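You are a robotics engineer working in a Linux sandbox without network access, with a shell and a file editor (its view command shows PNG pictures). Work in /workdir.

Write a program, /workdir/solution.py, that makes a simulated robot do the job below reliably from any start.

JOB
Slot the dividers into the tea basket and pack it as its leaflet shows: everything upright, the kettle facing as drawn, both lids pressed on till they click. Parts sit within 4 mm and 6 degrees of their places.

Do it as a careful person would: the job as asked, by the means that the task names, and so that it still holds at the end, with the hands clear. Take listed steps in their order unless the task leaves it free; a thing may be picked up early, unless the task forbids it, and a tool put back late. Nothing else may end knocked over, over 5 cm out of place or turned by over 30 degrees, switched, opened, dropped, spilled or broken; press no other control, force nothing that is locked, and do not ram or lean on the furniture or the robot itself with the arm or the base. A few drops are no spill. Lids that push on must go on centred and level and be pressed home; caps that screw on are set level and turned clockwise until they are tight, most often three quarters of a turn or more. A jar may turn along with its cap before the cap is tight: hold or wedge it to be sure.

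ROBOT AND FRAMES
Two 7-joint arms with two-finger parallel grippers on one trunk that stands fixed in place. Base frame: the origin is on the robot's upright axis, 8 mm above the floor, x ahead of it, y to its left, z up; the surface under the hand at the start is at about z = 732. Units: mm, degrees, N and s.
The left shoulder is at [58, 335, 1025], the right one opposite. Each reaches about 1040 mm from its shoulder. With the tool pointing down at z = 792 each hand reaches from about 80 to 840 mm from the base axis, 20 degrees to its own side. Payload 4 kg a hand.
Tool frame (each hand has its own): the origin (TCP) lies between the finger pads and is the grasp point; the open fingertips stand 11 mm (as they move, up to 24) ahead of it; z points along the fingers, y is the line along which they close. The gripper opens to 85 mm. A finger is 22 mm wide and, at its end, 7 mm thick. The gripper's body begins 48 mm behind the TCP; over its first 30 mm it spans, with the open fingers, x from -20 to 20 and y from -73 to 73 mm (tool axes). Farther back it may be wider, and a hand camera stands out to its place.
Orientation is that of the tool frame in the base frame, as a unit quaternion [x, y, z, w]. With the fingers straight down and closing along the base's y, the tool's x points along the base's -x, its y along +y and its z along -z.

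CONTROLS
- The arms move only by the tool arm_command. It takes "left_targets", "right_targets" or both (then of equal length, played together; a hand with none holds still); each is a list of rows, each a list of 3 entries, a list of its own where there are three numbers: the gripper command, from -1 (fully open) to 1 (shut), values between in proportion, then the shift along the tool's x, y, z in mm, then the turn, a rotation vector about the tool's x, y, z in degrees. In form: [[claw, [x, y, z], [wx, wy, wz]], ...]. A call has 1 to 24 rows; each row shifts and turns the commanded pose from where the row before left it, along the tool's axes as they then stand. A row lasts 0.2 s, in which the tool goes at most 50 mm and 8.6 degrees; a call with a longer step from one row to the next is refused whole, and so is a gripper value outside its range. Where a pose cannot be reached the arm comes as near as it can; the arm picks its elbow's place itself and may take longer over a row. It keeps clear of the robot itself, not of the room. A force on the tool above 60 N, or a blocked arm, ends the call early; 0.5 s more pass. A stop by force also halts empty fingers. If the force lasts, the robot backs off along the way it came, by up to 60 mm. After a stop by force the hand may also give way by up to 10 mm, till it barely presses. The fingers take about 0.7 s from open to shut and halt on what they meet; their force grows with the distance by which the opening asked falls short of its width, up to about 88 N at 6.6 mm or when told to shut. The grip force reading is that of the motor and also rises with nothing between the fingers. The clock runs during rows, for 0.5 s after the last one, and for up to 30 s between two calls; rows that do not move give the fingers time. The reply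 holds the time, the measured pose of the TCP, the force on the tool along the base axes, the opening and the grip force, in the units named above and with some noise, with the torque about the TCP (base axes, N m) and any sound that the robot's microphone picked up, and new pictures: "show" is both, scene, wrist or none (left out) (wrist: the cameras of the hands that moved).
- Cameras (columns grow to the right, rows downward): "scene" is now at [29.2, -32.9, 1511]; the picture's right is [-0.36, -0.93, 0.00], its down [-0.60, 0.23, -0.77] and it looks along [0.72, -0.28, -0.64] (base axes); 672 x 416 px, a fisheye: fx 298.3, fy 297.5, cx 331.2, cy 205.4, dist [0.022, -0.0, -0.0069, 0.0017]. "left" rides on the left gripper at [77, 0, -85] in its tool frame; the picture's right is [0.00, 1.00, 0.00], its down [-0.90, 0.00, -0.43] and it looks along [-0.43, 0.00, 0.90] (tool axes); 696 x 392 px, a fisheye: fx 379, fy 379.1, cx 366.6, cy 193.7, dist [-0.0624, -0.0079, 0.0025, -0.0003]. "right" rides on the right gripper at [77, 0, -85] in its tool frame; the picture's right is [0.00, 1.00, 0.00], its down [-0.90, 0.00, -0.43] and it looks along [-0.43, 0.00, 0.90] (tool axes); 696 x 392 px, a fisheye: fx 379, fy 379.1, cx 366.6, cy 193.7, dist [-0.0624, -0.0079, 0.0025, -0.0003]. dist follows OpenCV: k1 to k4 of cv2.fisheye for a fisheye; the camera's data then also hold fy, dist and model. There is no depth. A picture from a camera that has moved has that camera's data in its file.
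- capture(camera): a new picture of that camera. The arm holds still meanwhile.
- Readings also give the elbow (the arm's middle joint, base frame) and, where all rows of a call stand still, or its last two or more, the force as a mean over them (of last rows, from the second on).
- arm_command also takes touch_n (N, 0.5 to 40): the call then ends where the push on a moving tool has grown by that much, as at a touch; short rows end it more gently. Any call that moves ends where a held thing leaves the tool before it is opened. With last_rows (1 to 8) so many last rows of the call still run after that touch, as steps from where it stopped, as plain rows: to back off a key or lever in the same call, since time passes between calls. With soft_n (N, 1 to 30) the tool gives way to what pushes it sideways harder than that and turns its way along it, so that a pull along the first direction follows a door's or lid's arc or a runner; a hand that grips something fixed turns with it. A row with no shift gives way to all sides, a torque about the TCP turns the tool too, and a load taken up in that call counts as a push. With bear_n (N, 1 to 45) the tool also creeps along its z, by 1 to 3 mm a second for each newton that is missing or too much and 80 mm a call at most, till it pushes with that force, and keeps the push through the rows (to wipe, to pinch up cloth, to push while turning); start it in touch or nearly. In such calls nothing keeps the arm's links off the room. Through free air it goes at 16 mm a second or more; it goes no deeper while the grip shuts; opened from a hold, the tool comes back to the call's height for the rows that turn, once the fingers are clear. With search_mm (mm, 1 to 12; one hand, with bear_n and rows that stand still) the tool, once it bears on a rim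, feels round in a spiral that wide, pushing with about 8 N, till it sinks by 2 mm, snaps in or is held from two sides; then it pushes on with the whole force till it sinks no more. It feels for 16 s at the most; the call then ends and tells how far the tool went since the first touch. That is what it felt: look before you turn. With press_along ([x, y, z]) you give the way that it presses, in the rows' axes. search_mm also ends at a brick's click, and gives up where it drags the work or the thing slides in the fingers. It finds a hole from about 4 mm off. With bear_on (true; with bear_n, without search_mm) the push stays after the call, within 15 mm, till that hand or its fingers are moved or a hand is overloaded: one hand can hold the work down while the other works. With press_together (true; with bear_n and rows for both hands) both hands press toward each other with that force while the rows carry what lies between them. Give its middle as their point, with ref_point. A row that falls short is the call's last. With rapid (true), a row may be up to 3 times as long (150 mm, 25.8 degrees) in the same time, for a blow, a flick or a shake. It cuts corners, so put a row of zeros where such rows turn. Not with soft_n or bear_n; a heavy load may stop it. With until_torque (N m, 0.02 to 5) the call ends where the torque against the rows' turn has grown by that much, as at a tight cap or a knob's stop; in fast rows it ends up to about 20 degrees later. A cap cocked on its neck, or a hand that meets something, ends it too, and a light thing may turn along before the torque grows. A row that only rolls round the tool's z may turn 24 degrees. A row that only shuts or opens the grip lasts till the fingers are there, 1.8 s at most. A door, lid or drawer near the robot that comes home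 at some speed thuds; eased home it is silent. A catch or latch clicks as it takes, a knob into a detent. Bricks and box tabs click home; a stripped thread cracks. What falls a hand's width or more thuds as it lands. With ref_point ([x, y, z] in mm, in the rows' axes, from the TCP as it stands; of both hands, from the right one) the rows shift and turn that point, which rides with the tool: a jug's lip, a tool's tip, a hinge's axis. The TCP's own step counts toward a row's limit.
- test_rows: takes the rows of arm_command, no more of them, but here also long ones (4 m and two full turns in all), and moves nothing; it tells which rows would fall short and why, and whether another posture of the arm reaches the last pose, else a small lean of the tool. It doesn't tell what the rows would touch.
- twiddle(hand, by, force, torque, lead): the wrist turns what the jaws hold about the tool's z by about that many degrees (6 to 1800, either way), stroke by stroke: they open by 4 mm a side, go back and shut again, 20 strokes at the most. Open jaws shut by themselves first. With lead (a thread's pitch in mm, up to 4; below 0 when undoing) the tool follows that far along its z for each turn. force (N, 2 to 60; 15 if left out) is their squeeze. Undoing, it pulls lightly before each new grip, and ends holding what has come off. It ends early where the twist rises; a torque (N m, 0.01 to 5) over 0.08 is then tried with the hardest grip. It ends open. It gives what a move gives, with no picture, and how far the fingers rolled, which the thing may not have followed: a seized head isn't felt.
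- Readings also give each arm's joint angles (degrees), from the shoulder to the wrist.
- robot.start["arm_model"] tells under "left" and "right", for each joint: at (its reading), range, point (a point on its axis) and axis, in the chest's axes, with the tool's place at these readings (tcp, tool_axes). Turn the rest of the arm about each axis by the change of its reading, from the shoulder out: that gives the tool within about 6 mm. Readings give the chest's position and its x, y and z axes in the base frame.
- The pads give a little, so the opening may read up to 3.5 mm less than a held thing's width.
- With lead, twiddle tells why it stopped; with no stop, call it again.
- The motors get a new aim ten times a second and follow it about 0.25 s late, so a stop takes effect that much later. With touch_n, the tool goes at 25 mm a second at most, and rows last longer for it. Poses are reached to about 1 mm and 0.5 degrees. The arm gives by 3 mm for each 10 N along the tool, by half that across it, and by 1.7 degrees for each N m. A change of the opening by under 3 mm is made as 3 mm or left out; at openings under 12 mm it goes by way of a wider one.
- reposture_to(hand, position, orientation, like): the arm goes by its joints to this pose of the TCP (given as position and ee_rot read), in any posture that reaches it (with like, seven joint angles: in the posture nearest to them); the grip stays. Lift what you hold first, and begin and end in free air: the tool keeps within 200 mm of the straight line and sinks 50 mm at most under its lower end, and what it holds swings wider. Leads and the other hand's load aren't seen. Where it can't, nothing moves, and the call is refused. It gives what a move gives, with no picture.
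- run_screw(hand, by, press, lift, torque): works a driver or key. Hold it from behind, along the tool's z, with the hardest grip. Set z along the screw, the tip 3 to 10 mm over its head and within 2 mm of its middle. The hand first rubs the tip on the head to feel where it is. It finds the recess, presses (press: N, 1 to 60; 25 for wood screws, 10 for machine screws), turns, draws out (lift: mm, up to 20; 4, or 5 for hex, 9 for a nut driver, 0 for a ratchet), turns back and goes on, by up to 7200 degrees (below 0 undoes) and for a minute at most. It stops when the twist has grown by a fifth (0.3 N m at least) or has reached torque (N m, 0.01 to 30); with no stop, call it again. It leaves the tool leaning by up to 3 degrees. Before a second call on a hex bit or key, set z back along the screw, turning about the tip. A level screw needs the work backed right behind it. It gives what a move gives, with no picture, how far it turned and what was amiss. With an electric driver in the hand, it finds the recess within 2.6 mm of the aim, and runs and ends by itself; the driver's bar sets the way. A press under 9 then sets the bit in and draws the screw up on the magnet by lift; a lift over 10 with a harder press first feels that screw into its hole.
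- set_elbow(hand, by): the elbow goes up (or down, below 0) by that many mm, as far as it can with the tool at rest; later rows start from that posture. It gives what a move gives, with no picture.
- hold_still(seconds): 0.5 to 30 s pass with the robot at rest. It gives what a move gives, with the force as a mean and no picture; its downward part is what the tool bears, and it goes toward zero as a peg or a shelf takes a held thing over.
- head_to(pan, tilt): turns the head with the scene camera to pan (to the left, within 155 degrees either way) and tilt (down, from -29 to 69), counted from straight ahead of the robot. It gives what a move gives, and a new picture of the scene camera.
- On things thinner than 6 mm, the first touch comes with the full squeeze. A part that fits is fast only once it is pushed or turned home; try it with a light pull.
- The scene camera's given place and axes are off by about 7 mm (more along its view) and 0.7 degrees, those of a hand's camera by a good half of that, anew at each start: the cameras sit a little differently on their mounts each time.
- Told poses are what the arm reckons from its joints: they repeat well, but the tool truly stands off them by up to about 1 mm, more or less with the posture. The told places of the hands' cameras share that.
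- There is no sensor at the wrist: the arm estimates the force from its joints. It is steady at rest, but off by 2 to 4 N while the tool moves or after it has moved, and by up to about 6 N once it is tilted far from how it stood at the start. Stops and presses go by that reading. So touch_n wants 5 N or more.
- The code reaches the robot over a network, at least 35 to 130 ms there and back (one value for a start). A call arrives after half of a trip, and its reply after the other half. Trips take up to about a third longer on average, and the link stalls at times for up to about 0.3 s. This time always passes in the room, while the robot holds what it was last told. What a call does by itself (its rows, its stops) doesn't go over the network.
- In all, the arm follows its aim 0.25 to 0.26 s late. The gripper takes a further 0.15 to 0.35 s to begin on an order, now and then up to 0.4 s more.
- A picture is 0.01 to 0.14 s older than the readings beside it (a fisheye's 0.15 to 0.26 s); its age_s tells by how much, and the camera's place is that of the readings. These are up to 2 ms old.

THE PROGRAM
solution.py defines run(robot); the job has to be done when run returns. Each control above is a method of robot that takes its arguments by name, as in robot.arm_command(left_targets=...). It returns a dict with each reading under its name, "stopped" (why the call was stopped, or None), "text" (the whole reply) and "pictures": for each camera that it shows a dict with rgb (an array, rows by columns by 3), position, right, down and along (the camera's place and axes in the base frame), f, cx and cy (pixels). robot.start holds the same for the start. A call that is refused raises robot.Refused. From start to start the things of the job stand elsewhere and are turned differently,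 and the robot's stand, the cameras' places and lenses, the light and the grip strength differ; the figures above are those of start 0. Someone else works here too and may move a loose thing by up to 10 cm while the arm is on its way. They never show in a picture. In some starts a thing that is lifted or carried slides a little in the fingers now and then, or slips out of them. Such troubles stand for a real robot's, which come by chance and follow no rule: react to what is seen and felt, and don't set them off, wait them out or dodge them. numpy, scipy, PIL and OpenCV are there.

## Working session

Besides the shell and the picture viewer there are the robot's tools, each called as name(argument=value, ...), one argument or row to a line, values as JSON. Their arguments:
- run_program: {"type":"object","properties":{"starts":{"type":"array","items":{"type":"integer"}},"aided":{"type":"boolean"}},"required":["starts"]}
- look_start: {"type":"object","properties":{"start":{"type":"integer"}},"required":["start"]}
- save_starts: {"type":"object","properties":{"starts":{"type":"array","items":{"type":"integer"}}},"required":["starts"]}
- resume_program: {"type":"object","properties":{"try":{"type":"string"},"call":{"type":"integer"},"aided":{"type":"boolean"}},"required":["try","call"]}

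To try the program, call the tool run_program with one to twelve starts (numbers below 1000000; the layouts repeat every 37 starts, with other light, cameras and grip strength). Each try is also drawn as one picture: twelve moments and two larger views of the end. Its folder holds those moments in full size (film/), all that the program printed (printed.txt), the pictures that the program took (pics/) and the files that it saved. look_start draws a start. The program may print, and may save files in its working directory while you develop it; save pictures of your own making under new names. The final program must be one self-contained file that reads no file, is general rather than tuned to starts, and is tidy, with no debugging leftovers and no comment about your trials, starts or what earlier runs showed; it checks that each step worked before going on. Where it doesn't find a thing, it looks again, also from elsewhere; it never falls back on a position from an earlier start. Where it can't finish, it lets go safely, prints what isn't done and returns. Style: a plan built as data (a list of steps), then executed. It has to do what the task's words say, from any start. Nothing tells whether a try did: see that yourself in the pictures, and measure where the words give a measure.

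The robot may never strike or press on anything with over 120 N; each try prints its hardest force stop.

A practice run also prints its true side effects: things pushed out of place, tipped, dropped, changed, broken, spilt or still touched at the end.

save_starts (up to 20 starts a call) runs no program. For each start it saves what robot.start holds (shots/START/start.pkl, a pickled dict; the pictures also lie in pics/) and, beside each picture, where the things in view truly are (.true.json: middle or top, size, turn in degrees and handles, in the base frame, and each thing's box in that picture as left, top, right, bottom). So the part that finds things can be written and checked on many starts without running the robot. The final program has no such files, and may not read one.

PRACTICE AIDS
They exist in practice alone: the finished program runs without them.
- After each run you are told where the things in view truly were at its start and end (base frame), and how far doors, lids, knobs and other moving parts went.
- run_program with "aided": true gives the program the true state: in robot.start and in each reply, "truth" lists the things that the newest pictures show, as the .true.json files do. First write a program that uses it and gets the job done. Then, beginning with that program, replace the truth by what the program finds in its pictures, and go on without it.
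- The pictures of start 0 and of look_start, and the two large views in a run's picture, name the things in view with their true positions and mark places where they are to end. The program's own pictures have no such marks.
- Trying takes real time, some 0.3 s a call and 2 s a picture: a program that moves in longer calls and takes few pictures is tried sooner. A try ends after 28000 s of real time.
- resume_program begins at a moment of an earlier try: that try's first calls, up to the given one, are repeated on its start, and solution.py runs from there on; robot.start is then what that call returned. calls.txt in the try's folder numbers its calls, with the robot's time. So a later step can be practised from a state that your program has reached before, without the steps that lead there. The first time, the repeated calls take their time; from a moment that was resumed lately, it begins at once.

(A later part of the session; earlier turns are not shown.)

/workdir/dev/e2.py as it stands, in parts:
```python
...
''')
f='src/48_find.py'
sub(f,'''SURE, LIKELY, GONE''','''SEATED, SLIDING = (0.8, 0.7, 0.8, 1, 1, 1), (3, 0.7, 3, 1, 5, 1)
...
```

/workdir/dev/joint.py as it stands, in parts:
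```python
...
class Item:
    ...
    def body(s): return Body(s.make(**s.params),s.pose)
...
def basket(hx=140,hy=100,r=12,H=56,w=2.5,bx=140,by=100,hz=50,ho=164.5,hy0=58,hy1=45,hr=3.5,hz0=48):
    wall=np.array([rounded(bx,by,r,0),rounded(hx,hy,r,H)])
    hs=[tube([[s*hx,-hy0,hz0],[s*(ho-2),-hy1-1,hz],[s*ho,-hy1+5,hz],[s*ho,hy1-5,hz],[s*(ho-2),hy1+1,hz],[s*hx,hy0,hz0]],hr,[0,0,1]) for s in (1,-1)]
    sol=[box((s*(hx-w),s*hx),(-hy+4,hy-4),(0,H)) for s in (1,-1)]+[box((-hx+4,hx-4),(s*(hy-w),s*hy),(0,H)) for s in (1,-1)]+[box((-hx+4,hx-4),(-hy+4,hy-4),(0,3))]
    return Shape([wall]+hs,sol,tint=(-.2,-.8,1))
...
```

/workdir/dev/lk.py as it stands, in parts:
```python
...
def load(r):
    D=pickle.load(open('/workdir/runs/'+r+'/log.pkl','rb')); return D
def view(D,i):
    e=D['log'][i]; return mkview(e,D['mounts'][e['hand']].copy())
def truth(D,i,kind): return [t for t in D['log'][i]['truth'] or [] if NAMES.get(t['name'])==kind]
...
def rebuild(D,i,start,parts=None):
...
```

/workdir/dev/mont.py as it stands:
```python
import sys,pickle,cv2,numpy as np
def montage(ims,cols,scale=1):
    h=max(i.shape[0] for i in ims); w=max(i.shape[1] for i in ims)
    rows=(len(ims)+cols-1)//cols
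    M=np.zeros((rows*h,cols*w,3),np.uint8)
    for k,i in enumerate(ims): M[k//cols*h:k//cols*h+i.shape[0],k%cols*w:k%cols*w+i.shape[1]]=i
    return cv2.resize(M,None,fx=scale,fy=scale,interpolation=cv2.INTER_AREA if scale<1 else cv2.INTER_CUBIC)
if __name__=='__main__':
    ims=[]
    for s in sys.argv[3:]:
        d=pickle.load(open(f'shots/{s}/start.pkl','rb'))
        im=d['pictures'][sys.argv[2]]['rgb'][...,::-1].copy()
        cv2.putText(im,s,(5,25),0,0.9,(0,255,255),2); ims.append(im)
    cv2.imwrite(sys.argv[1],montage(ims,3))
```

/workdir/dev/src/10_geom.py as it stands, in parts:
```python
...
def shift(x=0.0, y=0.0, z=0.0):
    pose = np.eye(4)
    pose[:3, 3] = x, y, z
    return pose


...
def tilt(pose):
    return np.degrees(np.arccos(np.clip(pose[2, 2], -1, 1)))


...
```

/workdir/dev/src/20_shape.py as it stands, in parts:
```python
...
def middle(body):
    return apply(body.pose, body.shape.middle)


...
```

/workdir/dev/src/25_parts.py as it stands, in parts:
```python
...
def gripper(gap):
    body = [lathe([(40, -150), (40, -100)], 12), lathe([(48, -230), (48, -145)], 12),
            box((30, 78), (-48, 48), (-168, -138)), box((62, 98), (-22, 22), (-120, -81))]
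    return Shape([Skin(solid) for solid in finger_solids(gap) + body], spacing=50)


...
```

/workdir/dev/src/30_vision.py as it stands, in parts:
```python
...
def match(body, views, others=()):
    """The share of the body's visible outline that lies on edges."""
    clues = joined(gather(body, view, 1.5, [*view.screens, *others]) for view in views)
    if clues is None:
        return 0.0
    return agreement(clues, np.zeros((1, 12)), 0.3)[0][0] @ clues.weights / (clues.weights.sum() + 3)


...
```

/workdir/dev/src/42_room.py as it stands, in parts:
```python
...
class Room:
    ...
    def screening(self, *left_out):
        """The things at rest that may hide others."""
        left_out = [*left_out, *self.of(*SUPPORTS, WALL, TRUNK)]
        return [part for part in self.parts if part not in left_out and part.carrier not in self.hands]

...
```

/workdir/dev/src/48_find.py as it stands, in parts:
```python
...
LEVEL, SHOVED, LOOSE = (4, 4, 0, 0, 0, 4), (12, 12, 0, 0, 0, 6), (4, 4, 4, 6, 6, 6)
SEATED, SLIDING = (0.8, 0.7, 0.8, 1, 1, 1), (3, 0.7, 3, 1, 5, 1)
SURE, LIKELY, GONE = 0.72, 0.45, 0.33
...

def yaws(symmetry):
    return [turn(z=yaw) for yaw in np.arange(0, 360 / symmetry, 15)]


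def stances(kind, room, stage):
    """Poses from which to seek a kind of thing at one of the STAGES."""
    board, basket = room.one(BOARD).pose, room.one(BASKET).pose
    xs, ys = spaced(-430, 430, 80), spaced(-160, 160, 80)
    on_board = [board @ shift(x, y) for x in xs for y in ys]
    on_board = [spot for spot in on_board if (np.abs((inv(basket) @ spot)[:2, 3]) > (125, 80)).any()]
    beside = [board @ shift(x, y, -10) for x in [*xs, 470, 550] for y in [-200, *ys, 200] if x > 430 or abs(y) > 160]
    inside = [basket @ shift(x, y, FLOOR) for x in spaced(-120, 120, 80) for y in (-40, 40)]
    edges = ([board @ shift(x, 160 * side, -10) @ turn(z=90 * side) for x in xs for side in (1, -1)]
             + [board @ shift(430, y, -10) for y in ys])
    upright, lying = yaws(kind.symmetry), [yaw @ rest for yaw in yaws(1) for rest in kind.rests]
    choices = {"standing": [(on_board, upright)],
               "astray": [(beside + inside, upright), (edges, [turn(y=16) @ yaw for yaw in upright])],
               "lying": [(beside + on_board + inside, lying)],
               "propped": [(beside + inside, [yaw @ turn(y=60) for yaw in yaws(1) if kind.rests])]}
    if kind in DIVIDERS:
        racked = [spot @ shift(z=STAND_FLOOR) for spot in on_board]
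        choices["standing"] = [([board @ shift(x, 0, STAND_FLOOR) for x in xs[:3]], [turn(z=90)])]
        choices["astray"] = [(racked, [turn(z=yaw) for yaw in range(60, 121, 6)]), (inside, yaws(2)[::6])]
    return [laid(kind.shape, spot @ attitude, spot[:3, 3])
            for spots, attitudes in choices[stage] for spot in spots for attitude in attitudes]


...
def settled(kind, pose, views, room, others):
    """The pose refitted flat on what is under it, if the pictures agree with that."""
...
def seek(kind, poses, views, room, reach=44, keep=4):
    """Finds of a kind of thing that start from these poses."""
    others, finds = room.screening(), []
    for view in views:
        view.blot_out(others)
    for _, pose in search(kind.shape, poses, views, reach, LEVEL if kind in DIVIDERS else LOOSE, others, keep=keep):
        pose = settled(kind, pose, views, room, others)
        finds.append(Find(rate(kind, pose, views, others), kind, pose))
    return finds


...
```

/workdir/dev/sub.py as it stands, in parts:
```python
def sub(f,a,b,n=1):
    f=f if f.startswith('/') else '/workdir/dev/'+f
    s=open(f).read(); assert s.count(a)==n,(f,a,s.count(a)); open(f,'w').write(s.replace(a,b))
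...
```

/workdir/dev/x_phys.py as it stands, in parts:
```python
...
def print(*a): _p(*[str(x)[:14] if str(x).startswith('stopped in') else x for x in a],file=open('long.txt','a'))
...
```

```bash
cd /workdir/runs; ls | tail -12; ls 021_start69; sed -n 100,104p 021_start69/calls.txt | cut -c1-400; cat ../dev/sub.py; cat ../dev/dbg.py | head -60; cat ../dev/sim.py
```

```text
020_start60
021_start22
021_start34
021_start49
021_start50
021_start56
021_start57
021_start65
021_start66
021_start69
021_start70
022_start69
calls.txt
film
film.png
log.pkl
long.txt
pics
printed.txt
solution.py
100 194.2 s arm_command
101 199.6 s arm_command
102 201.0 s arm_command
103 201.7 s arm_command
104 201.8 s capture
def sub(f,a,b,n=1):
    f=f if f.startswith('/') else '/workdir/dev/'+f
    s=open(f).read(); assert s.count(a)==n,(f,a,s.count(a)); open(f,'w').write(s.replace(a,b))
def cut(f,a,b,new):
    f='/workdir/dev/'+f; s=open(f).read(); i=s.index(a); j=s.index(b,i) if b else len(s); open(f,'w').write(s[:i]+new+s[j:])
import pickle,time,glob,sys,os,json
def load_src(*pre):
    return ''.join(open(f).read() for f in sorted(glob.glob('/workdir/dev/src/*.py')) if not pre or os.path.basename(f)[:2] in pre)
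sys.path.insert(0,'/workdir/dev')
from mont import montage
import numpy as np,cv2
np.set_printoptions(linewidth=200,suppress=True,precision=2)
def overlay(view,bodies,scale=2,others=(),crop=True,size=None,rot=True,gain=1.0):
    im=view.raw[...,::-1].copy() if hasattr(view,'raw') else view.rgb[...,::-1].astype(np.uint8)
    P=[view.edges_of(b,[o for o in others if o is not b])[1] for b in bodies]
    A=np.vstack(P)
    if crop and len(A):
        c=(A.min(0)+A.max(0))/2; r=(A.max(0)-A.min(0)).max()/2+12
        size=size or 400; scale=size/(2*r); o=c-r; W=H=size
    else: o=np.zeros(2); W,H=int(im.shape[1]*scale),int(im.shape[0]*scale)
    M=np.array([[scale,0,-o[0]*scale],[0,scale,-o[1]*scale]])
    out=cv2.convertScaleAbs(cv2.warpAffine(im,M,(W,H),flags=cv2.INTER_CUBIC),alpha=gain)
    for k,p in enumerate(P):
        for u in (p-o)*scale: cv2.circle(out,(int(u[0]*8),int(u[1]*8)),7,[(0,0,255),(0,255,0),(0,255,255),(255,0,255)][k%4],-1,cv2.LINE_AA,3)
    return out[::-1,::-1].copy() if rot else out
def setup(g):
    exec(load_src(),g)
    exec('''
def ps(p): return '(%.1f %.1f %.1f y%.1f t%.1f)'%(*p[:3,3],heading(p),tilt(p))
KINDS={k.name:k for k in list(globals().values()) if isinstance(k,Kind)}
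def mkview(e,mount=None):
    if e['picture']['rgb'] is None: e['picture']['rgb']=cv2.imdecode(e['png'],1)[...,::-1].copy()
    v=View(e['picture'],e['mount'] if mount is None else mount,[Body(fingers(round(e['gap'])),e['tool'])]); v.gap=e['gap']; v.raw=e['picture']['rgb']; v.tool=e['tool']; v.hand=e['hand']; return v
def mkviews(D):
    last={e['hand']:e['mount'] for e in D['log']}; last.update(D.get('mounts',{}))
    return [mkview(e,last[e['hand']].copy()) for e in D['log']]
''',g)
def label(im,t): cv2.putText(im,t,(4,16),0,0.5,(0,255,255),1,cv2.LINE_AA); return im
NAMES={'plain white divider':'white divider','notched blue divider':'blue divider','short yellow divider':'yellow divider','small travel kettle':'kettle','small tea glass':'glass','small fluted cup':'cup','square sugar tub':'sugar tub','blue tissue pack':'tissue pack','black kettle lid':'kettle lid','pink tub lid':'pink lid','purple tea basket':'basket','wooden packing board':'board','divider stand':'divider stand','tea basket leaflet':'leaflet'}
def first_truth(D,n=14):
    T=[]
    for e in D['log'][:n]:
        for t in e.get('truth') or []:
            if t['name'] in NAMES and not any(t['name']==u['name'] and np.linalg.norm(np.subtract(t['centre'],u['centre']))<5 for u in T): T.append(dict(t,kind=NAMES[t['name']]))
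    return T
"""offline kinematic run of the Packer on truth layouts: sim.py [-m seed] starts..."""
from dbg import *
setup(globals())
import traceback
def layout(start):
    T=[]
    for f in glob.glob('/workdir/shots/%d/pics/*.true.json'%start):
        d=json.load(open(f)); d=d if isinstance(d,list) else d.get('things',d)
        for t in d:
            if t['name'] in NAMES and not any(t['name']==u['name'] and np.linalg.norm(np.subtract(t['centre'],u['centre']))<5 for u in T): T.append(dict(t,kind=NAMES[t['name']]))
    return T
class Sim:
    class Refused(Exception): pass
    def __init__(s,start):
        s.start=pickle.load(open('/workdir/shots/%d/start.pkl'%start,'rb')); s.st={k:v for k,v in s.start.items() if k not in('pictures','arm_model')}; s.calls=s.rows=s.repost=0; s.room=999
    def bind(s,hands):
        s.H={h.name:h for h in hands}; s.cmd={h.name:h.pose for h in hands}
    def put(s,n,ang):
        h=s.H[n]; p=h.arm.forward(ang[None])[0][0]; s.st[n+'_joint angles']=ang; s.st[n+'_position']=p[:3,3]; s.st[n+'_ee_rot']=Rotation.from_matrix(p[:3,:3]).as_quat()
    def arm_command(s,touch_n=None,**k):
        s.calls+=1
        for key,rows in k.items():
            n=key[:-8]; h=s.H[n]; ang=np.array(s.st[n+'_joint angles'])
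            for c,d,w in rows:
                if np.linalg.norm(d)>50 or np.linalg.norm(w)>8.6: raise s.Refused('long row %.0f %.1f'%(np.linalg.norm(d),np.linalg.norm(w)))
            for c,d,w in rows:
                s.rows+=1; s.cmd[n]=s.cmd[n]@shift(*d)@turn(*w); s.st[n+'_finger_gap']=42.5*(1-c)
                if np.any(d) or np.any(w) or s.calls<4: ang=np.clip(h.arm.approach(ang[None],s.cmd[n],3)[0][0],*h.arm.limits.T)
            s.put(n,ang)
        return s.st
    def reposture_to(s,hand,position,orientation,like):
        s.repost+=1; s.put(hand,np.array(like)); return s.st
def poses_from(T,rng):
    k=[t for t in T if t['kind']=='basket'][0]; b=([t for t in T if t['kind']=='board']+[dict(centre=apply(shift(*k['centre'])@turn(z=k['yaw']),np.array([-15,-35,-33.5])),yaw=k['yaw'])])[0]; board=shift(*b['centre'])@shift(z=5)@turn(z=b['yaw']); z0=board[2,3]; L=[]; wall=595
    for t in T:
        k=KINDS[t['kind']]; c=np.array(t['centre'],float); u,v,_=apply(inv(board),c)
        if k is BOARD: continue
        if k is LEAFLET: p=shift(*c[:2],z0-10)@turn(z=t['yaw'])@shift(y=-96)
        elif k is STAND: p=shift(*c[:2],z0)@turn(z=t['yaw']+90)
        elif t['tilt']<3: p=laid(k.shape,turn(z=t['yaw']),np.r_[c[:2],t['foot_top_z'][0] if k is not BASKET else z0])
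        else:
            out=b['yaw']+(0 if u-430>abs(v)-160 else 90*np.sign(v))
            if t['tilt']>50:
                a=min((t['yaw']+90*i for i in range(4)),key=lambda a:abs((a-out+180)%360-180)) if t['tilt']>70 else out
                p=turn(z=a)@turn(y=t['tilt'])@turn(z=90*(k is TISSUES))
            else: p=turn(z=out)@turn(y=t['tilt'])@turn(z=t['yaw']-out)
            p=laid(k.shape,p,np.r_[c[:2],z0-10])
            wall=max(wall,apply(inv(board)@p,k.shape.corners)[:,0].max()+25)
        L.append((k,p))
    if not any(k is LEAFLET for k,p in L): L.append((LEAFLET,board@shift(165,235,-10)))
    if not any(k is STAND for k,p in L): L.append((STAND,board@shift(-362)@turn(z=90)))
    return board,wall,L
def simulate(start,seed=None,verbose=False):
    rng=np.random.default_rng(seed); board,wall,L=poses_from(layout(start),rng); R=Sim(start); P=Packer(R); R.bind(P.hands); room=P.room; S=P.surveyor; ev=[]
    def overview():
        p=dict(L); b=room.add(BASKET,p[BASKET]); room.add(BASKET_FLOOR,b.pose,b); bd=room.add(BOARD,board); room.add(TABLE,board,bd); room.add(LEAFLET,p[LEAFLET],bd); room.one(WALL).set(board@shift(wall),bd)
    def calibrate(hand):
        v=[hand.look_at(middle(room.one(BASKET)),280,y*hand.side) for y in (180,90,10)]
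        if not all(v): ev.append('CAL%d'%sum(map(bool,v)))
        return []
    def take_stock(views):
        if room.of(CUP): return
        if len(views)<8: ev.append('VIEWS%d'%len(views))
        for k,p in L:
            if k not in(BASKET,LEAFLET): room.add(k,p)
        for p in room.of(*PACKED):
            if tilt(p.pose)>1:
                n=len(S.look_round(middle(p),230))
                if n<3: ev.append('round%d'%n)
        if seed is not None:
            for p in rng.choice(np.array([p for p in room.of(*PACKED,BASKET,BASKET) if p.kind not in DIVIDERS and tilt(p.pose)<1]),3,replace=False):
                for _ in range(50):
                    a=rng.uniform(0,6.3); d=rng.uniform(40,100); q=shift(d*np.cos(a),d*np.sin(a))@p.pose; pts=apply(q,p.shape.cloud); uv=apply(inv(board),pts)
                    if room.gaps(pts,[p,*room.of(*SUPPORTS)]).min()>8 and (np.abs(uv[:,:2]).max(0)<(445,175)).all(): p.set(q); break
    S.overview=overview; S.calibrate=calibrate; S.take_stock=take_stock; S.find_furniture=lambda *a:None; S.review=lambda v:None
    pick,rec,adv=P.pick,P.recover,P.advance
    def pick2(m):
        if verbose: print(m.part.kind.name,m.hand.name,'%.1f'%m.cost,ps(m.part.pose@m.grasp.pose),ps(m.goal@m.grasp.pose))
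        if verbose and m.part.kind in DIVIDERS and difference(m.goal,m.part.pose)[0]<1: why(P,[s for s in PLAN if not P.done(s,NEAT)][0]); os._exit(0)
        if m.cost>9 or tilt(m.part.pose)>35: ev.append('%s:%s%.0f%s'%(m.part.kind.name[:8],m.hand.name[0],m.cost,'L'*int(tilt(m.goal)>35)+'U'*int(tilt(m.goal)<35<tilt(m.part.pose))))
        pick(m)
    def adv2(st):
        try: adv(st)
        except Trouble as e:
            ev.append('!!%s: %s'%(st.kind.name,e))
            if verbose: print(e); why(P,st); os._exit(0)
            if sum(x[:2]=='!!' for x in ev)>1: raise KeyboardInterrupt
            raise
    P.pick=pick2; P.advance=adv2; t0=time.time(); globals()['PK']=P
    try: P.work(PLAN); P.let_go()
    except Trouble as e: ev.append('FAIL %s'%e)
    except KeyboardInterrupt: ev.append('FAIL')
    print(start,'t%.0f rows%d rep%d'%(time.time()-t0,R.rows,R.repost),*ev,[k.name for k in room.missing()] or '',flush=True)
Hand.look=lambda s:True; Hand.grips=property(lambda s:True); Hand.press=lambda s:setattr(s,'clicked',True)
refit=refit_load=lambda *a,**k:True; fit=lambda b,*a,**k:(1,b.pose); match=lambda b,*a,**k:1-difference(b.pose,PK.room.one(BASKET).pose)[1]/360
def explain(h,goal,n=14):
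    room=h.room; cloud=h.cloud(); gaps=lambda poses: room.gaps(swept(poses,cloud),[h.load])
    e=gaps([h.pose,goal]); wanted=np.minimum(.7*e,e-4)
    print(h.name,ps(h.pose),h.angles.round(),'margin',h.margin(h.angles[None]),'->',ps(goal),[(round(s,1),p.round()) for s,p in h.postures(goal)][:2])
    hang=max(-(cloud@p[2,:3]).min() for p in(h.pose,goal)); R=list(h.routes(goal,room.skyline(h.pose[:3,3],goal[:3,3])+hang+25))
    for stops in R[::len(R)//n+1]:
        t=h.arm.track(stops); g=gaps(h.arm.forward(t)[0])
        print(' ',len(stops),['%s %.0f<%.0f'%(p.kind.name,x,w) for p,x,w in zip(room.parts,g,wanted) if x<w],h.arm.slack(t).min().round(),room.arm_room(h,t).min().round())
def why(P,st):
    room=P.room; part=[p for p in room.of(st.kind) if p.carrier is None or p.carrier.kind is BOARD][0]; g=P.goal(st); print('part',ps(part.pose),'goal',ps(g),[ps(h.home) for h in room.hands]); n=0
    for hold in (part.kind.side_grasps if part.fallen else part.kind.top_grasps):
        t=np.array([efforts(room,part,part.pose@s@hold.pose,hold.width) for s in alike(part.kind)]).min(0); l=np.array([efforts(room,part,g@s@hold.pose,hold.width) for s in alike(part.kind)]).min(0)
        print(hold.pose[:3,3].round(),round(180-tilt(hold.pose)),'take',t,'%.1f'%min(tightness(room,part,part.pose@s@hold.pose,hold.width) for s in alike(part.kind)),'leave',l,'%.1f'%min(tightness(room,part,g@s@hold.pose,hold.width) for s in alike(part.kind)),flush=True)
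_travel=Hand.travel
def travel2(s,goal):
    try: _travel(s,goal)
    except Trouble:
        if '-v' in sys.argv: print('basket',ps(s.room.one(BASKET).pose),'wall',ps(s.room.one(WALL).pose),[ps(h.home) for h in s.room.hands]); explain(s,goal,4); os._exit(0)
        raise
Hand.travel=travel2
if __name__=='__main__':
    a=sys.argv[1:]; seed=None; vb='-v' in a; a=[x for x in a if x!='-v']
    if a[0]=='-m': seed=int(a[1]); a=a[2:]
    for s in a: simulate(int(s),seed and seed*100+int(s),vb)
```

```bash
cd /workdir/dev; cat ev3.py; cat sl.py; cat chk.py; cat all.sh; grep -n "" ../runs/021_start49/long.txt | sed -n 30,75p | cut -c1-170
```

```text
from lk import *
import collections
R=collections.defaultdict(list); rng=np.random.default_rng(0)
for d in sorted(glob.glob('/workdir/runs/021*')):
    r=os.path.basename(d); st=int(r.split('start')[1]); D=load(r); L=D['log']
    if st==49: continue
    for i in range(1,len(L)-1):
        H=lambda j:any(h for n,p,h in L[j]['parts'])
        if not(H(i) and not H(i-1) and L[i+1]['hand']!=L[i]['hand']): continue
        room,h=rebuild(D,i,st,L[i+1]['parts']); ld=h.load; own,aside=view(D,i),view(D,i+1); basket=room.one(BASKET)
        aside.screens.append(Body(gripper(round(h.gap)),h.pose))
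        s,p=fit(basket,[aside],(2,2,2,0,0,0),[ld,*room.screening(basket)],reaches=(4,1.5)); reg=(p-basket.pose)[:3,3]
        if s>LIKELY: aside.told=basket.pose@inv(p)@aside.told
        V=[aside] if ld.kind in DIVIDERS else [aside,own]; O=room.screening()
        T=truth(D,i,ld.kind.name)
        if not T: continue
        t=min(T,key=lambda t:np.linalg.norm(t['centre']-middle(ld))); A=h.pose[:3,:3]
        def rep(q): return np.r_[((middle(Body(ld.shape,q))-t['centre'])@A)[[0,2]],(rotation_vector(q@inv(ld.pose))@A)[1]]
        s1,q1=fit(ld,V,SLIDING,O,h.pose); s0,q0=fit(ld,V,SEATED,O,h.pose,(2,1.5)); m=match(ld,V,O)
        a=rng.choice([-6,6]); pad=h.pose@shift(z=fingertip(h.gap)-10); b=Body(ld.shape,pad@turn(y=a)@inv(pad)@ld.pose)
        s3,q3=fit(b,V,SLIDING,O,h.pose); s2,q2=fit(b,V,SEATED,O,h.pose,(2,1.5))
        R[ld.kind.name].append(np.r_[st,i,t['tilt'],s,m,s0,s1,rep(ld.pose)[:2],rep(q1),match(b,V,O),s2,s3,rep(q3)])
pickle.dump(dict(R),open('ev3.pkl','wb'))
for k,v in R.items():
    v=np.array(v); print(k,len(v),'basket m min %.2f'%v[:,3].min(),'prior err rms',np.sqrt((v[:,7:9]**2).mean(0)).round(1),'fit err rms',np.sqrt((v[:,9:12]**2).mean(0)).round(1),'max',np.abs(v[:,9:12]).max(0).round(1),'| perturbed rms',np.sqrt((v[:,15:]**2).mean(0)).round(1),'acc %.2f'%np.mean(v[:,14]>1.2*v[:,13]+.1),'m',v[:,4:7].mean(0).round(2),v[:,12:15].mean(0).round(2))
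    for w in v:
        if 2<w[2]<80 or abs(w[11])>3 or np.abs(w[7:11]).max()>2.6: print('    ',w[:3].astype(int),w[4:7].round(2),w[7:9].round(1),w[9:12].round(1))
"""sl.py RUNPREFIX..: real slides in the fingers, from truth"""
from lk import *
n=0
for pre in sys.argv[1:]:
  for d in sorted(glob.glob('/workdir/runs/%s*'%pre)):
    D=load(os.path.basename(d)); L=D['log']; ref=None
    for i,e in enumerate(L):
        held=[(k,p) for k,p,h in e['parts'] if h]
        if not held: ref=None; continue
        k,p=held[0]; m=middle(Body(KINDS[k].shape,p))
        if np.linalg.norm(m-e['tool'][:3,3])>150 or k[:4]=='shut': continue
        def loc(j):
            T=truth(D,j,k); tool=L[j]['tool']
            if not T: return None
            t=min(T,key=lambda t:np.linalg.norm(t['centre']-tool[:3,3])); return apply(inv(tool),np.array(t['centre'])),t['tilt']
        if ref is None: ref=loc(i-1); n+=1; j0=i
        now=loc(i)
        if now is None or ref is None: print(os.path.basename(d),i,k,'no truth'); continue
        dd=now[0]-ref[0]; dt=now[1]-tilt(p)
        if np.hypot(dd[0],dd[2])>2.6 or abs(dt)>2.6:
            if i-j0<4: print(os.path.basename(d),i,i-j0,k,'tool-frame',dd.round(1),'tilt',now[1],'own %.1f'%tilt(p),'err',(now[0]-apply(inv(e['tool']),m)).round(1))
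print(n,'carries')
"""chk.py RUNPREFIX: final errors (mm, basket frame) from the last truths of aided runs"""
from lk import *
for d in sorted(glob.glob('/workdir/runs/%s*'%sys.argv[1]),key=lambda d:int(d.split('start')[1])):
    D=load(os.path.basename(d)); T=max([e['truth'] or [] for e in D['log'][-3:]][::-1],key=len)
    b=[t for t in T if 'purple' in t['name']]
    if not b: print(d,'no basket'); continue
    own=[p for n,p,h in D['parts'] if n=='basket'][0]; B=shift(*b[0]['centre'][:2],own[2,3])@turn(z=heading(own)); out=['basket %s %.1f'%((own[:2,3]-B[:2,3]).round(1),(heading(own)-b[0]['yaw']+180)%360-180)]
    at={BASKET:B}
    for s in PLAN:
        if s.kind.name[:4]=="shut": continue
        g=at[s.on]@s.place; at[s.kind]=g; m=apply(g,s.kind.shape.middle); c=[t for t in T if NAMES.get(t['name'])==s.kind.name]
        if not c: out.append(s.kind.name+'?'); continue
        t=min(c,key=lambda t:np.linalg.norm(t['centre']-m)); e=(t['centre']-m)@B[:3,:3]; per=360/s.kind.symmetry
        y=0 if s.kind.symmetry==ROUND else (t['yaw']-heading(g)+per/2)%per-per/2
        if np.linalg.norm(e)>1.9 or abs(y)>2 or t['tilt']>1: out.append('%s %s y%.0f t%d'%(s.kind.name,e.round(1),y,t['tilt']))
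    print(os.path.basename(d),'; '.join(out))
#!/bin/bash
export OMP_NUM_THREADS=1 OPENBLAS_NUM_THREADS=1
python sim.py "$@" 0 1 2 3 4 5 6 7 8 9 10 11 12 13 14 15 16 17 55 > o1.txt 2>&1 &
python sim.py "$@" $(seq 19 36) > o2.txt 2>&1; wait; cat o1.txt o2.txt | cut -c1-230
30:c75   add yellow divider (448.8 368.4 763.9 y4.5 t0.0)
31:c75   add glass (612.3 -247.4 759.4 y-88.6 t0.6)
32:c75   add blue divider (446.4 402.4 763.9 y4.6 t0.0)
33:c75   add yellow divider (443.8 436.5 763.9 y4.7 t0.0)
34:c75    seek sugar tub 1872 0.41 0.40 0.40 0.35
35:c75    seek sugar tub 960 0.24 0.22 0.22 0.20
36:c75   add divider stand (442.6 385.0 757.9 y4.5 t0.0)
37:c75 EVERYWHERE ['sugar tub']
38:c126    refit basket [17, 18, 19, 20] True m0.68 d1.2/0.1 
39:c126    refit kettle lid [17, 18, 19, 20] True m0.39 d0.4/0.2 
40:c126    refit cup [17, 18, 19, 20] True m0.63 d0.5/0.2 
41:c126    refit cup [17, 18, 19, 20] True m0.66 d0.1/0.8 
42:c126    refit pink lid [17, 18, 19, 20] True m0.51 d0.5/0.1 
43:c126    refit kettle [17, 18, 19, 20] True m0.55 d0.4/0.1 
44:c126    refit tissue pack [17, 18, 19, 20] True m0.57 d0.6/0.0 
45:c126    refit white divider [17, 18, 19, 20] True m0.59 d1.2/0.0 
46:c126    refit glass [17, 18, 19, 20] True m0.49 d0.8/0.6 
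47:c126    refit yellow divider [17, 18, 19, 20] True m0.70 d0.5/0.1 
48:c126    refit glass [17, 18, 19, 20] True m0.54 d0.4/0.5 
49:c126    refit blue divider [17, 18, 19, 20] True m0.63 d0.3/0.0 
50:c126    refit yellow divider [17, 18, 19, 20] True m0.56 d0.3/0.2 
51:c126    seek sugar tub 228 1.11 1.11 0.46 0.38
52:c136    seek sugar tub 1 1.09
53:c136   add sugar tub (328.6 -315.5 753.6 y3.6 t15.2)
54:c136   examine sugar tub 1.11 (328.7 -316.0 754.1 y3.8 t15.2) True 29
55:c136   add divider stand (443.0 384.8 757.9 y4.6 t0.0)
56:c136 BEARINGS [] t542
57:c136 STEP white divider t542
58:c136  pick left cost 3.0 (432.5 332.7 763.9 y4.6 t0.0) tool (392.4 329.5 810.3 y-175.4 t180.0) -> (472.2 13.3 808.3 y-175.4 t180.0)
59:c143    refit white divider [30] True m0.76 d0.1/0.1 
60:c150    gap 2.7 grip 37
61:c155    refit basket [32] True m0.78 d0.4/0.0 
62:c157    load 32 m0.32 gap 2.7 grip 37
63:c158    slide stop [-0.1  0.  41.7] [ 2. -1.  3.]
64:c160    refit basket [34] True m0.77 d0.3/0.1 
65:c162    load 34 m0.33 gap 2.7 grip 37
66:c166    refit basket [36] True m0.79 d0.6/0.1 
67:c168    refit basket [37] True m0.79 d0.0/0.0 
68:c170    load 37 m0.36 gap 2.7 grip 37
69:c173    slide stop [ 0.4 -0.5 40.4] [ 0. -0.  1.]
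70:c175    refit basket [39] True m0.77 d0.3/0.0 
71:c177    load 39 m0.40 gap 2.7 grip 36
72:c181    refit basket [41] True m0.78 d0.1/0.0 
73:c183    refit basket [42] True m0.78 d0.0/0.0 
74:c185    load 42 m0.31 gap 2.7 grip 36
75:c188    slide stop [-0.5 -0.3 40.2] [2. 1. 1.]
```

```bash
cd /workdir/dev; cp -r src old/src_021; python - <<'E'
from sub import *
sub('src/48_find.py','''def yaws(symmetry):''','''def fit_lengthwise(body, views, spread, others, axes=np.eye(4)):
    """Fit a divider from several starts along its length, as its long edges match at any of them."""
    fits = {x: fit(Body(body.shape, body.pose @ shift(x)), views, spread, others, axes) for x in range(-30, 31, 10)}
    return fits[max(fits, key=lambda x: fits[x][0] - 0.04 * (x != 0))]


def yaws(symmetry):''')
sub('src/48_find.py','''        pose = settled(kind, pose, views, room, others)
        finds''','''        if kind in DIVIDERS:
            _, pose = fit_lengthwise(Body(kind.shape, pose), views, LEVEL, others)
        pose = settled(kind, pose, views, room, others)
        finds''')
E
cat > ev4.py <<'E'
from lk import *
import collections
R=[]
for d in sorted(glob.glob('/workdir/runs/%s*'%sys.argv[1])):
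    r=os.path.basename(d); st=int(r.split('start')[1]); D=load(r); L=D['log']; n=0
    for i in range(1,len(L)-1):
        H=lambda j:any(h for n,p,h in L[j]['parts'])
        if not(H(i) and not H(i-1) and L[i+1]['hand']!=L[i]['hand']): continue
        room,h=rebuild(D,i,st,L[i+1]['parts']); ld=h.load; own,aside=view(D,i),view(D,i+1); basket=room.one(BASKET)
        aside.screens.append(Body(gripper(round(h.gap)),h.pose))
        s,p=fit(basket,[aside],(2,2,2,0,0,0),[ld,*room.screening(basket)],reaches=(4,1.5))
        if s>LIKELY: aside.told=basket.pose@inv(p)@aside.told
        V=[aside] if ld.kind in DIVIDERS else [aside,own]; O=room.screening()
        T=truth(D,i,ld.kind.name)
        if not T: continue
        t=min(T,key=lambda t:np.linalg.norm(t['centre']-middle(ld))); A=h.pose[:3,:3]
        def rep(q): return np.r_[((middle(Body(ld.shape,q))-t['centre'])@A)[[0,2]],tilt(q)-t['tilt']]
        s1,q1=(fit_lengthwise if ld.kind in DIVIDERS else fit)(ld,V,SLIDING,O,h.pose); s0,q0=fit(ld,V,SEATED,O,h.pose,(2,1.5)); m=match(ld,V,O)
        s2,q2=fit(ld,V,(1,.7,1,0,0,0),O,h.pose,(1.5,))
        R.append((ld.kind.name,st,i,np.r_[m,s2,s0,s1],rep(ld.pose),rep(q1)))
pickle.dump(R,open('ev4.pkl','wb'))
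E
OMP_NUM_THREADS=1 python ev4.py 021; python - <<'E'
import pickle,numpy as np
np.set_printoptions(suppress=True,precision=2,linewidth=200)
R=pickle.load(open('/workdir/dev/ev4.pkl','rb'))
for k,st,i,s,a,b in sorted(R,key=lambda r:-r[3][3]/r[3][0]):
    if s[3]/s[0]>1.45 or np.abs(a).max()>2.5 or np.abs(b).max()>2.5: print(k[:10],st,i,s,'r%.2f'%(s[3]/s[0]),a.round(1),b.round(1))
print(len(R))
E
```

```text
yellow div 70 43 [0.14 0.43 0.43 0.44] r3.18 [ 0.8 -0.2  0.2] [ 0.  -3.4  0.8]
cup 66 46 [0.16 0.44 0.49 0.5 ] r3.16 [-0.4 -3.3  0.3] [ 0.2 -0.7  0.5]
tissue pac 70 86 [0.23 0.57 0.71 0.71] r3.14 [-1.2 -0.9 -0.2] [-2.8  2.   1.4]
yellow div 70 37 [0.19 0.45 0.43 0.48] r2.53 [0.8 1.2 0.5] [ 0.7 -2.5  0.1]
cup 70 67 [0.22 0.49 0.52 0.52] r2.39 [-0.  -1.7  0.1] [ 0.6 -0.3  0.7]
cup 65 58 [0.13 0.27 0.26 0.28] r2.15 [ 1.5 -2.9 -1.5] [-0.7 -0.1 -0.9]
kettle lid 66 100 [0.18 0.23 0.26 0.38] r2.09 [ 1.2 -0.9 -6.7] [-0.4 -0.3 -0.2]
kettle lid 65 111 [0.16 0.23 0.24 0.33] r2.07 [ 0.2  1.6 -4.7] [-0.8 -0.   0.3]
tissue pac 50 64 [0.25 0.49 0.5  0.49] r1.95 [ 0.4 -0.1  0.2] [-3.8  3.6  5.7]
cup 65 52 [0.25 0.37 0.45 0.45] r1.83 [ 0.1 -2.8  4.2] [ 0.3 -1.9  2.5]
kettle 69 126 [0.29 0.49 0.53 0.53] r1.82 [ 0.5 -0.4  0.2] [ 0.7 -0.8  0.7]
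tissue pac 69 108 [0.33 0.58 0.58 0.6 ] r1.78 [ 0.8 -0.8 -0.7] [-1.   0.9 -0.7]
yellow div 56 37 [0.27 0.37 0.46 0.48] r1.76 [-0.1 -2.  -2.7] [-0.7 -0.2 -0.7]
pink lid 66 64 [0.27 0.3  0.46 0.46] r1.73 [-0.4 -0.3 -1.7] [-0.7  1.3 -0.2]
white divi 49 32 [0.25 0.28 0.28 0.43] r1.69 [18.9  1.4  0.1] [0.7 0.5 0.7]
sugar tub 66 58 [0.4  0.64 0.66 0.65] r1.65 [-0.6 -0.2 -0.8] [-0.4  0.5 -0.3]
tissue pac 70 98 [0.41 0.58 0.66 0.66] r1.60 [-0.2 -0.3  0.1] [-1.7  1.7  0.8]
pink lid 70 79 [0.31 0.48 0.49 0.49] r1.58 [-0.4 -0.3  0.4] [ 0.3 -0.3  0.8]
sugar tub 56 60 [0.42 0.65 0.66 0.66] r1.56 [ 0.1 -0.4 -0.7] [ 0.3  0.2 -0.8]
pink lid 65 76 [0.32 0.48 0.49 0.49] r1.56 [-0.2 -1.4  0. ] [ 0.1 -0.9  0.8]
glass 70 110 [0.29 0.43 0.43 0.43] r1.52 [-0.4 -1.   0.3] [-0.5 -0.1  0.3]
cup 34 40 [0.31 0.43 0.47 0.47] r1.49 [-1.4 -0.8  0.2] [-0.8 -0.3  0.5]
kettle lid 70 126 [0.23 0.32 0.33 0.34] r1.49 [ 0.9 -0.4 -0.6] [0.  1.1 1.4]
kettle 65 105 [0.38 0.41 0.56 0.56] r1.48 [ 0.7 -2.2 -0.8] [ 0.9 -1.  -0.1]
cup 65 46 [0.3  0.41 0.44 0.44] r1.47 [ 1.3 -1.7  0.3] [ 0.1 -1.2  0.5]
pink lid 22 72 [0.39 0.57 0.57 0.57] r1.46 [-0.4 -0.4  0.1] [ 0.1 -0.2  0.3]
sugar tub 70 73 [0.42 0.61 0.62 0.62] r1.46 [ 0.8 -0.1  0.2] [-0.1  0.4  0.2]
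cup 69 78 [0.19 0.23 0.21 0.24] r1.30 [ 0.9 -1.9 -1.8] [ 1.7 -2.3  4. ]
cup 69 72 [0.35 0.44 0.43 0.41] r1.17 [ 0.5  1.  -0.8] [ 1.2 -0.9  2.9]
tissue pac 70 92 [0.59 0.59 0.66 0.66] r1.12 [-2.1  1.5  0.4] [-2.8  2.4  0.4]
121
```

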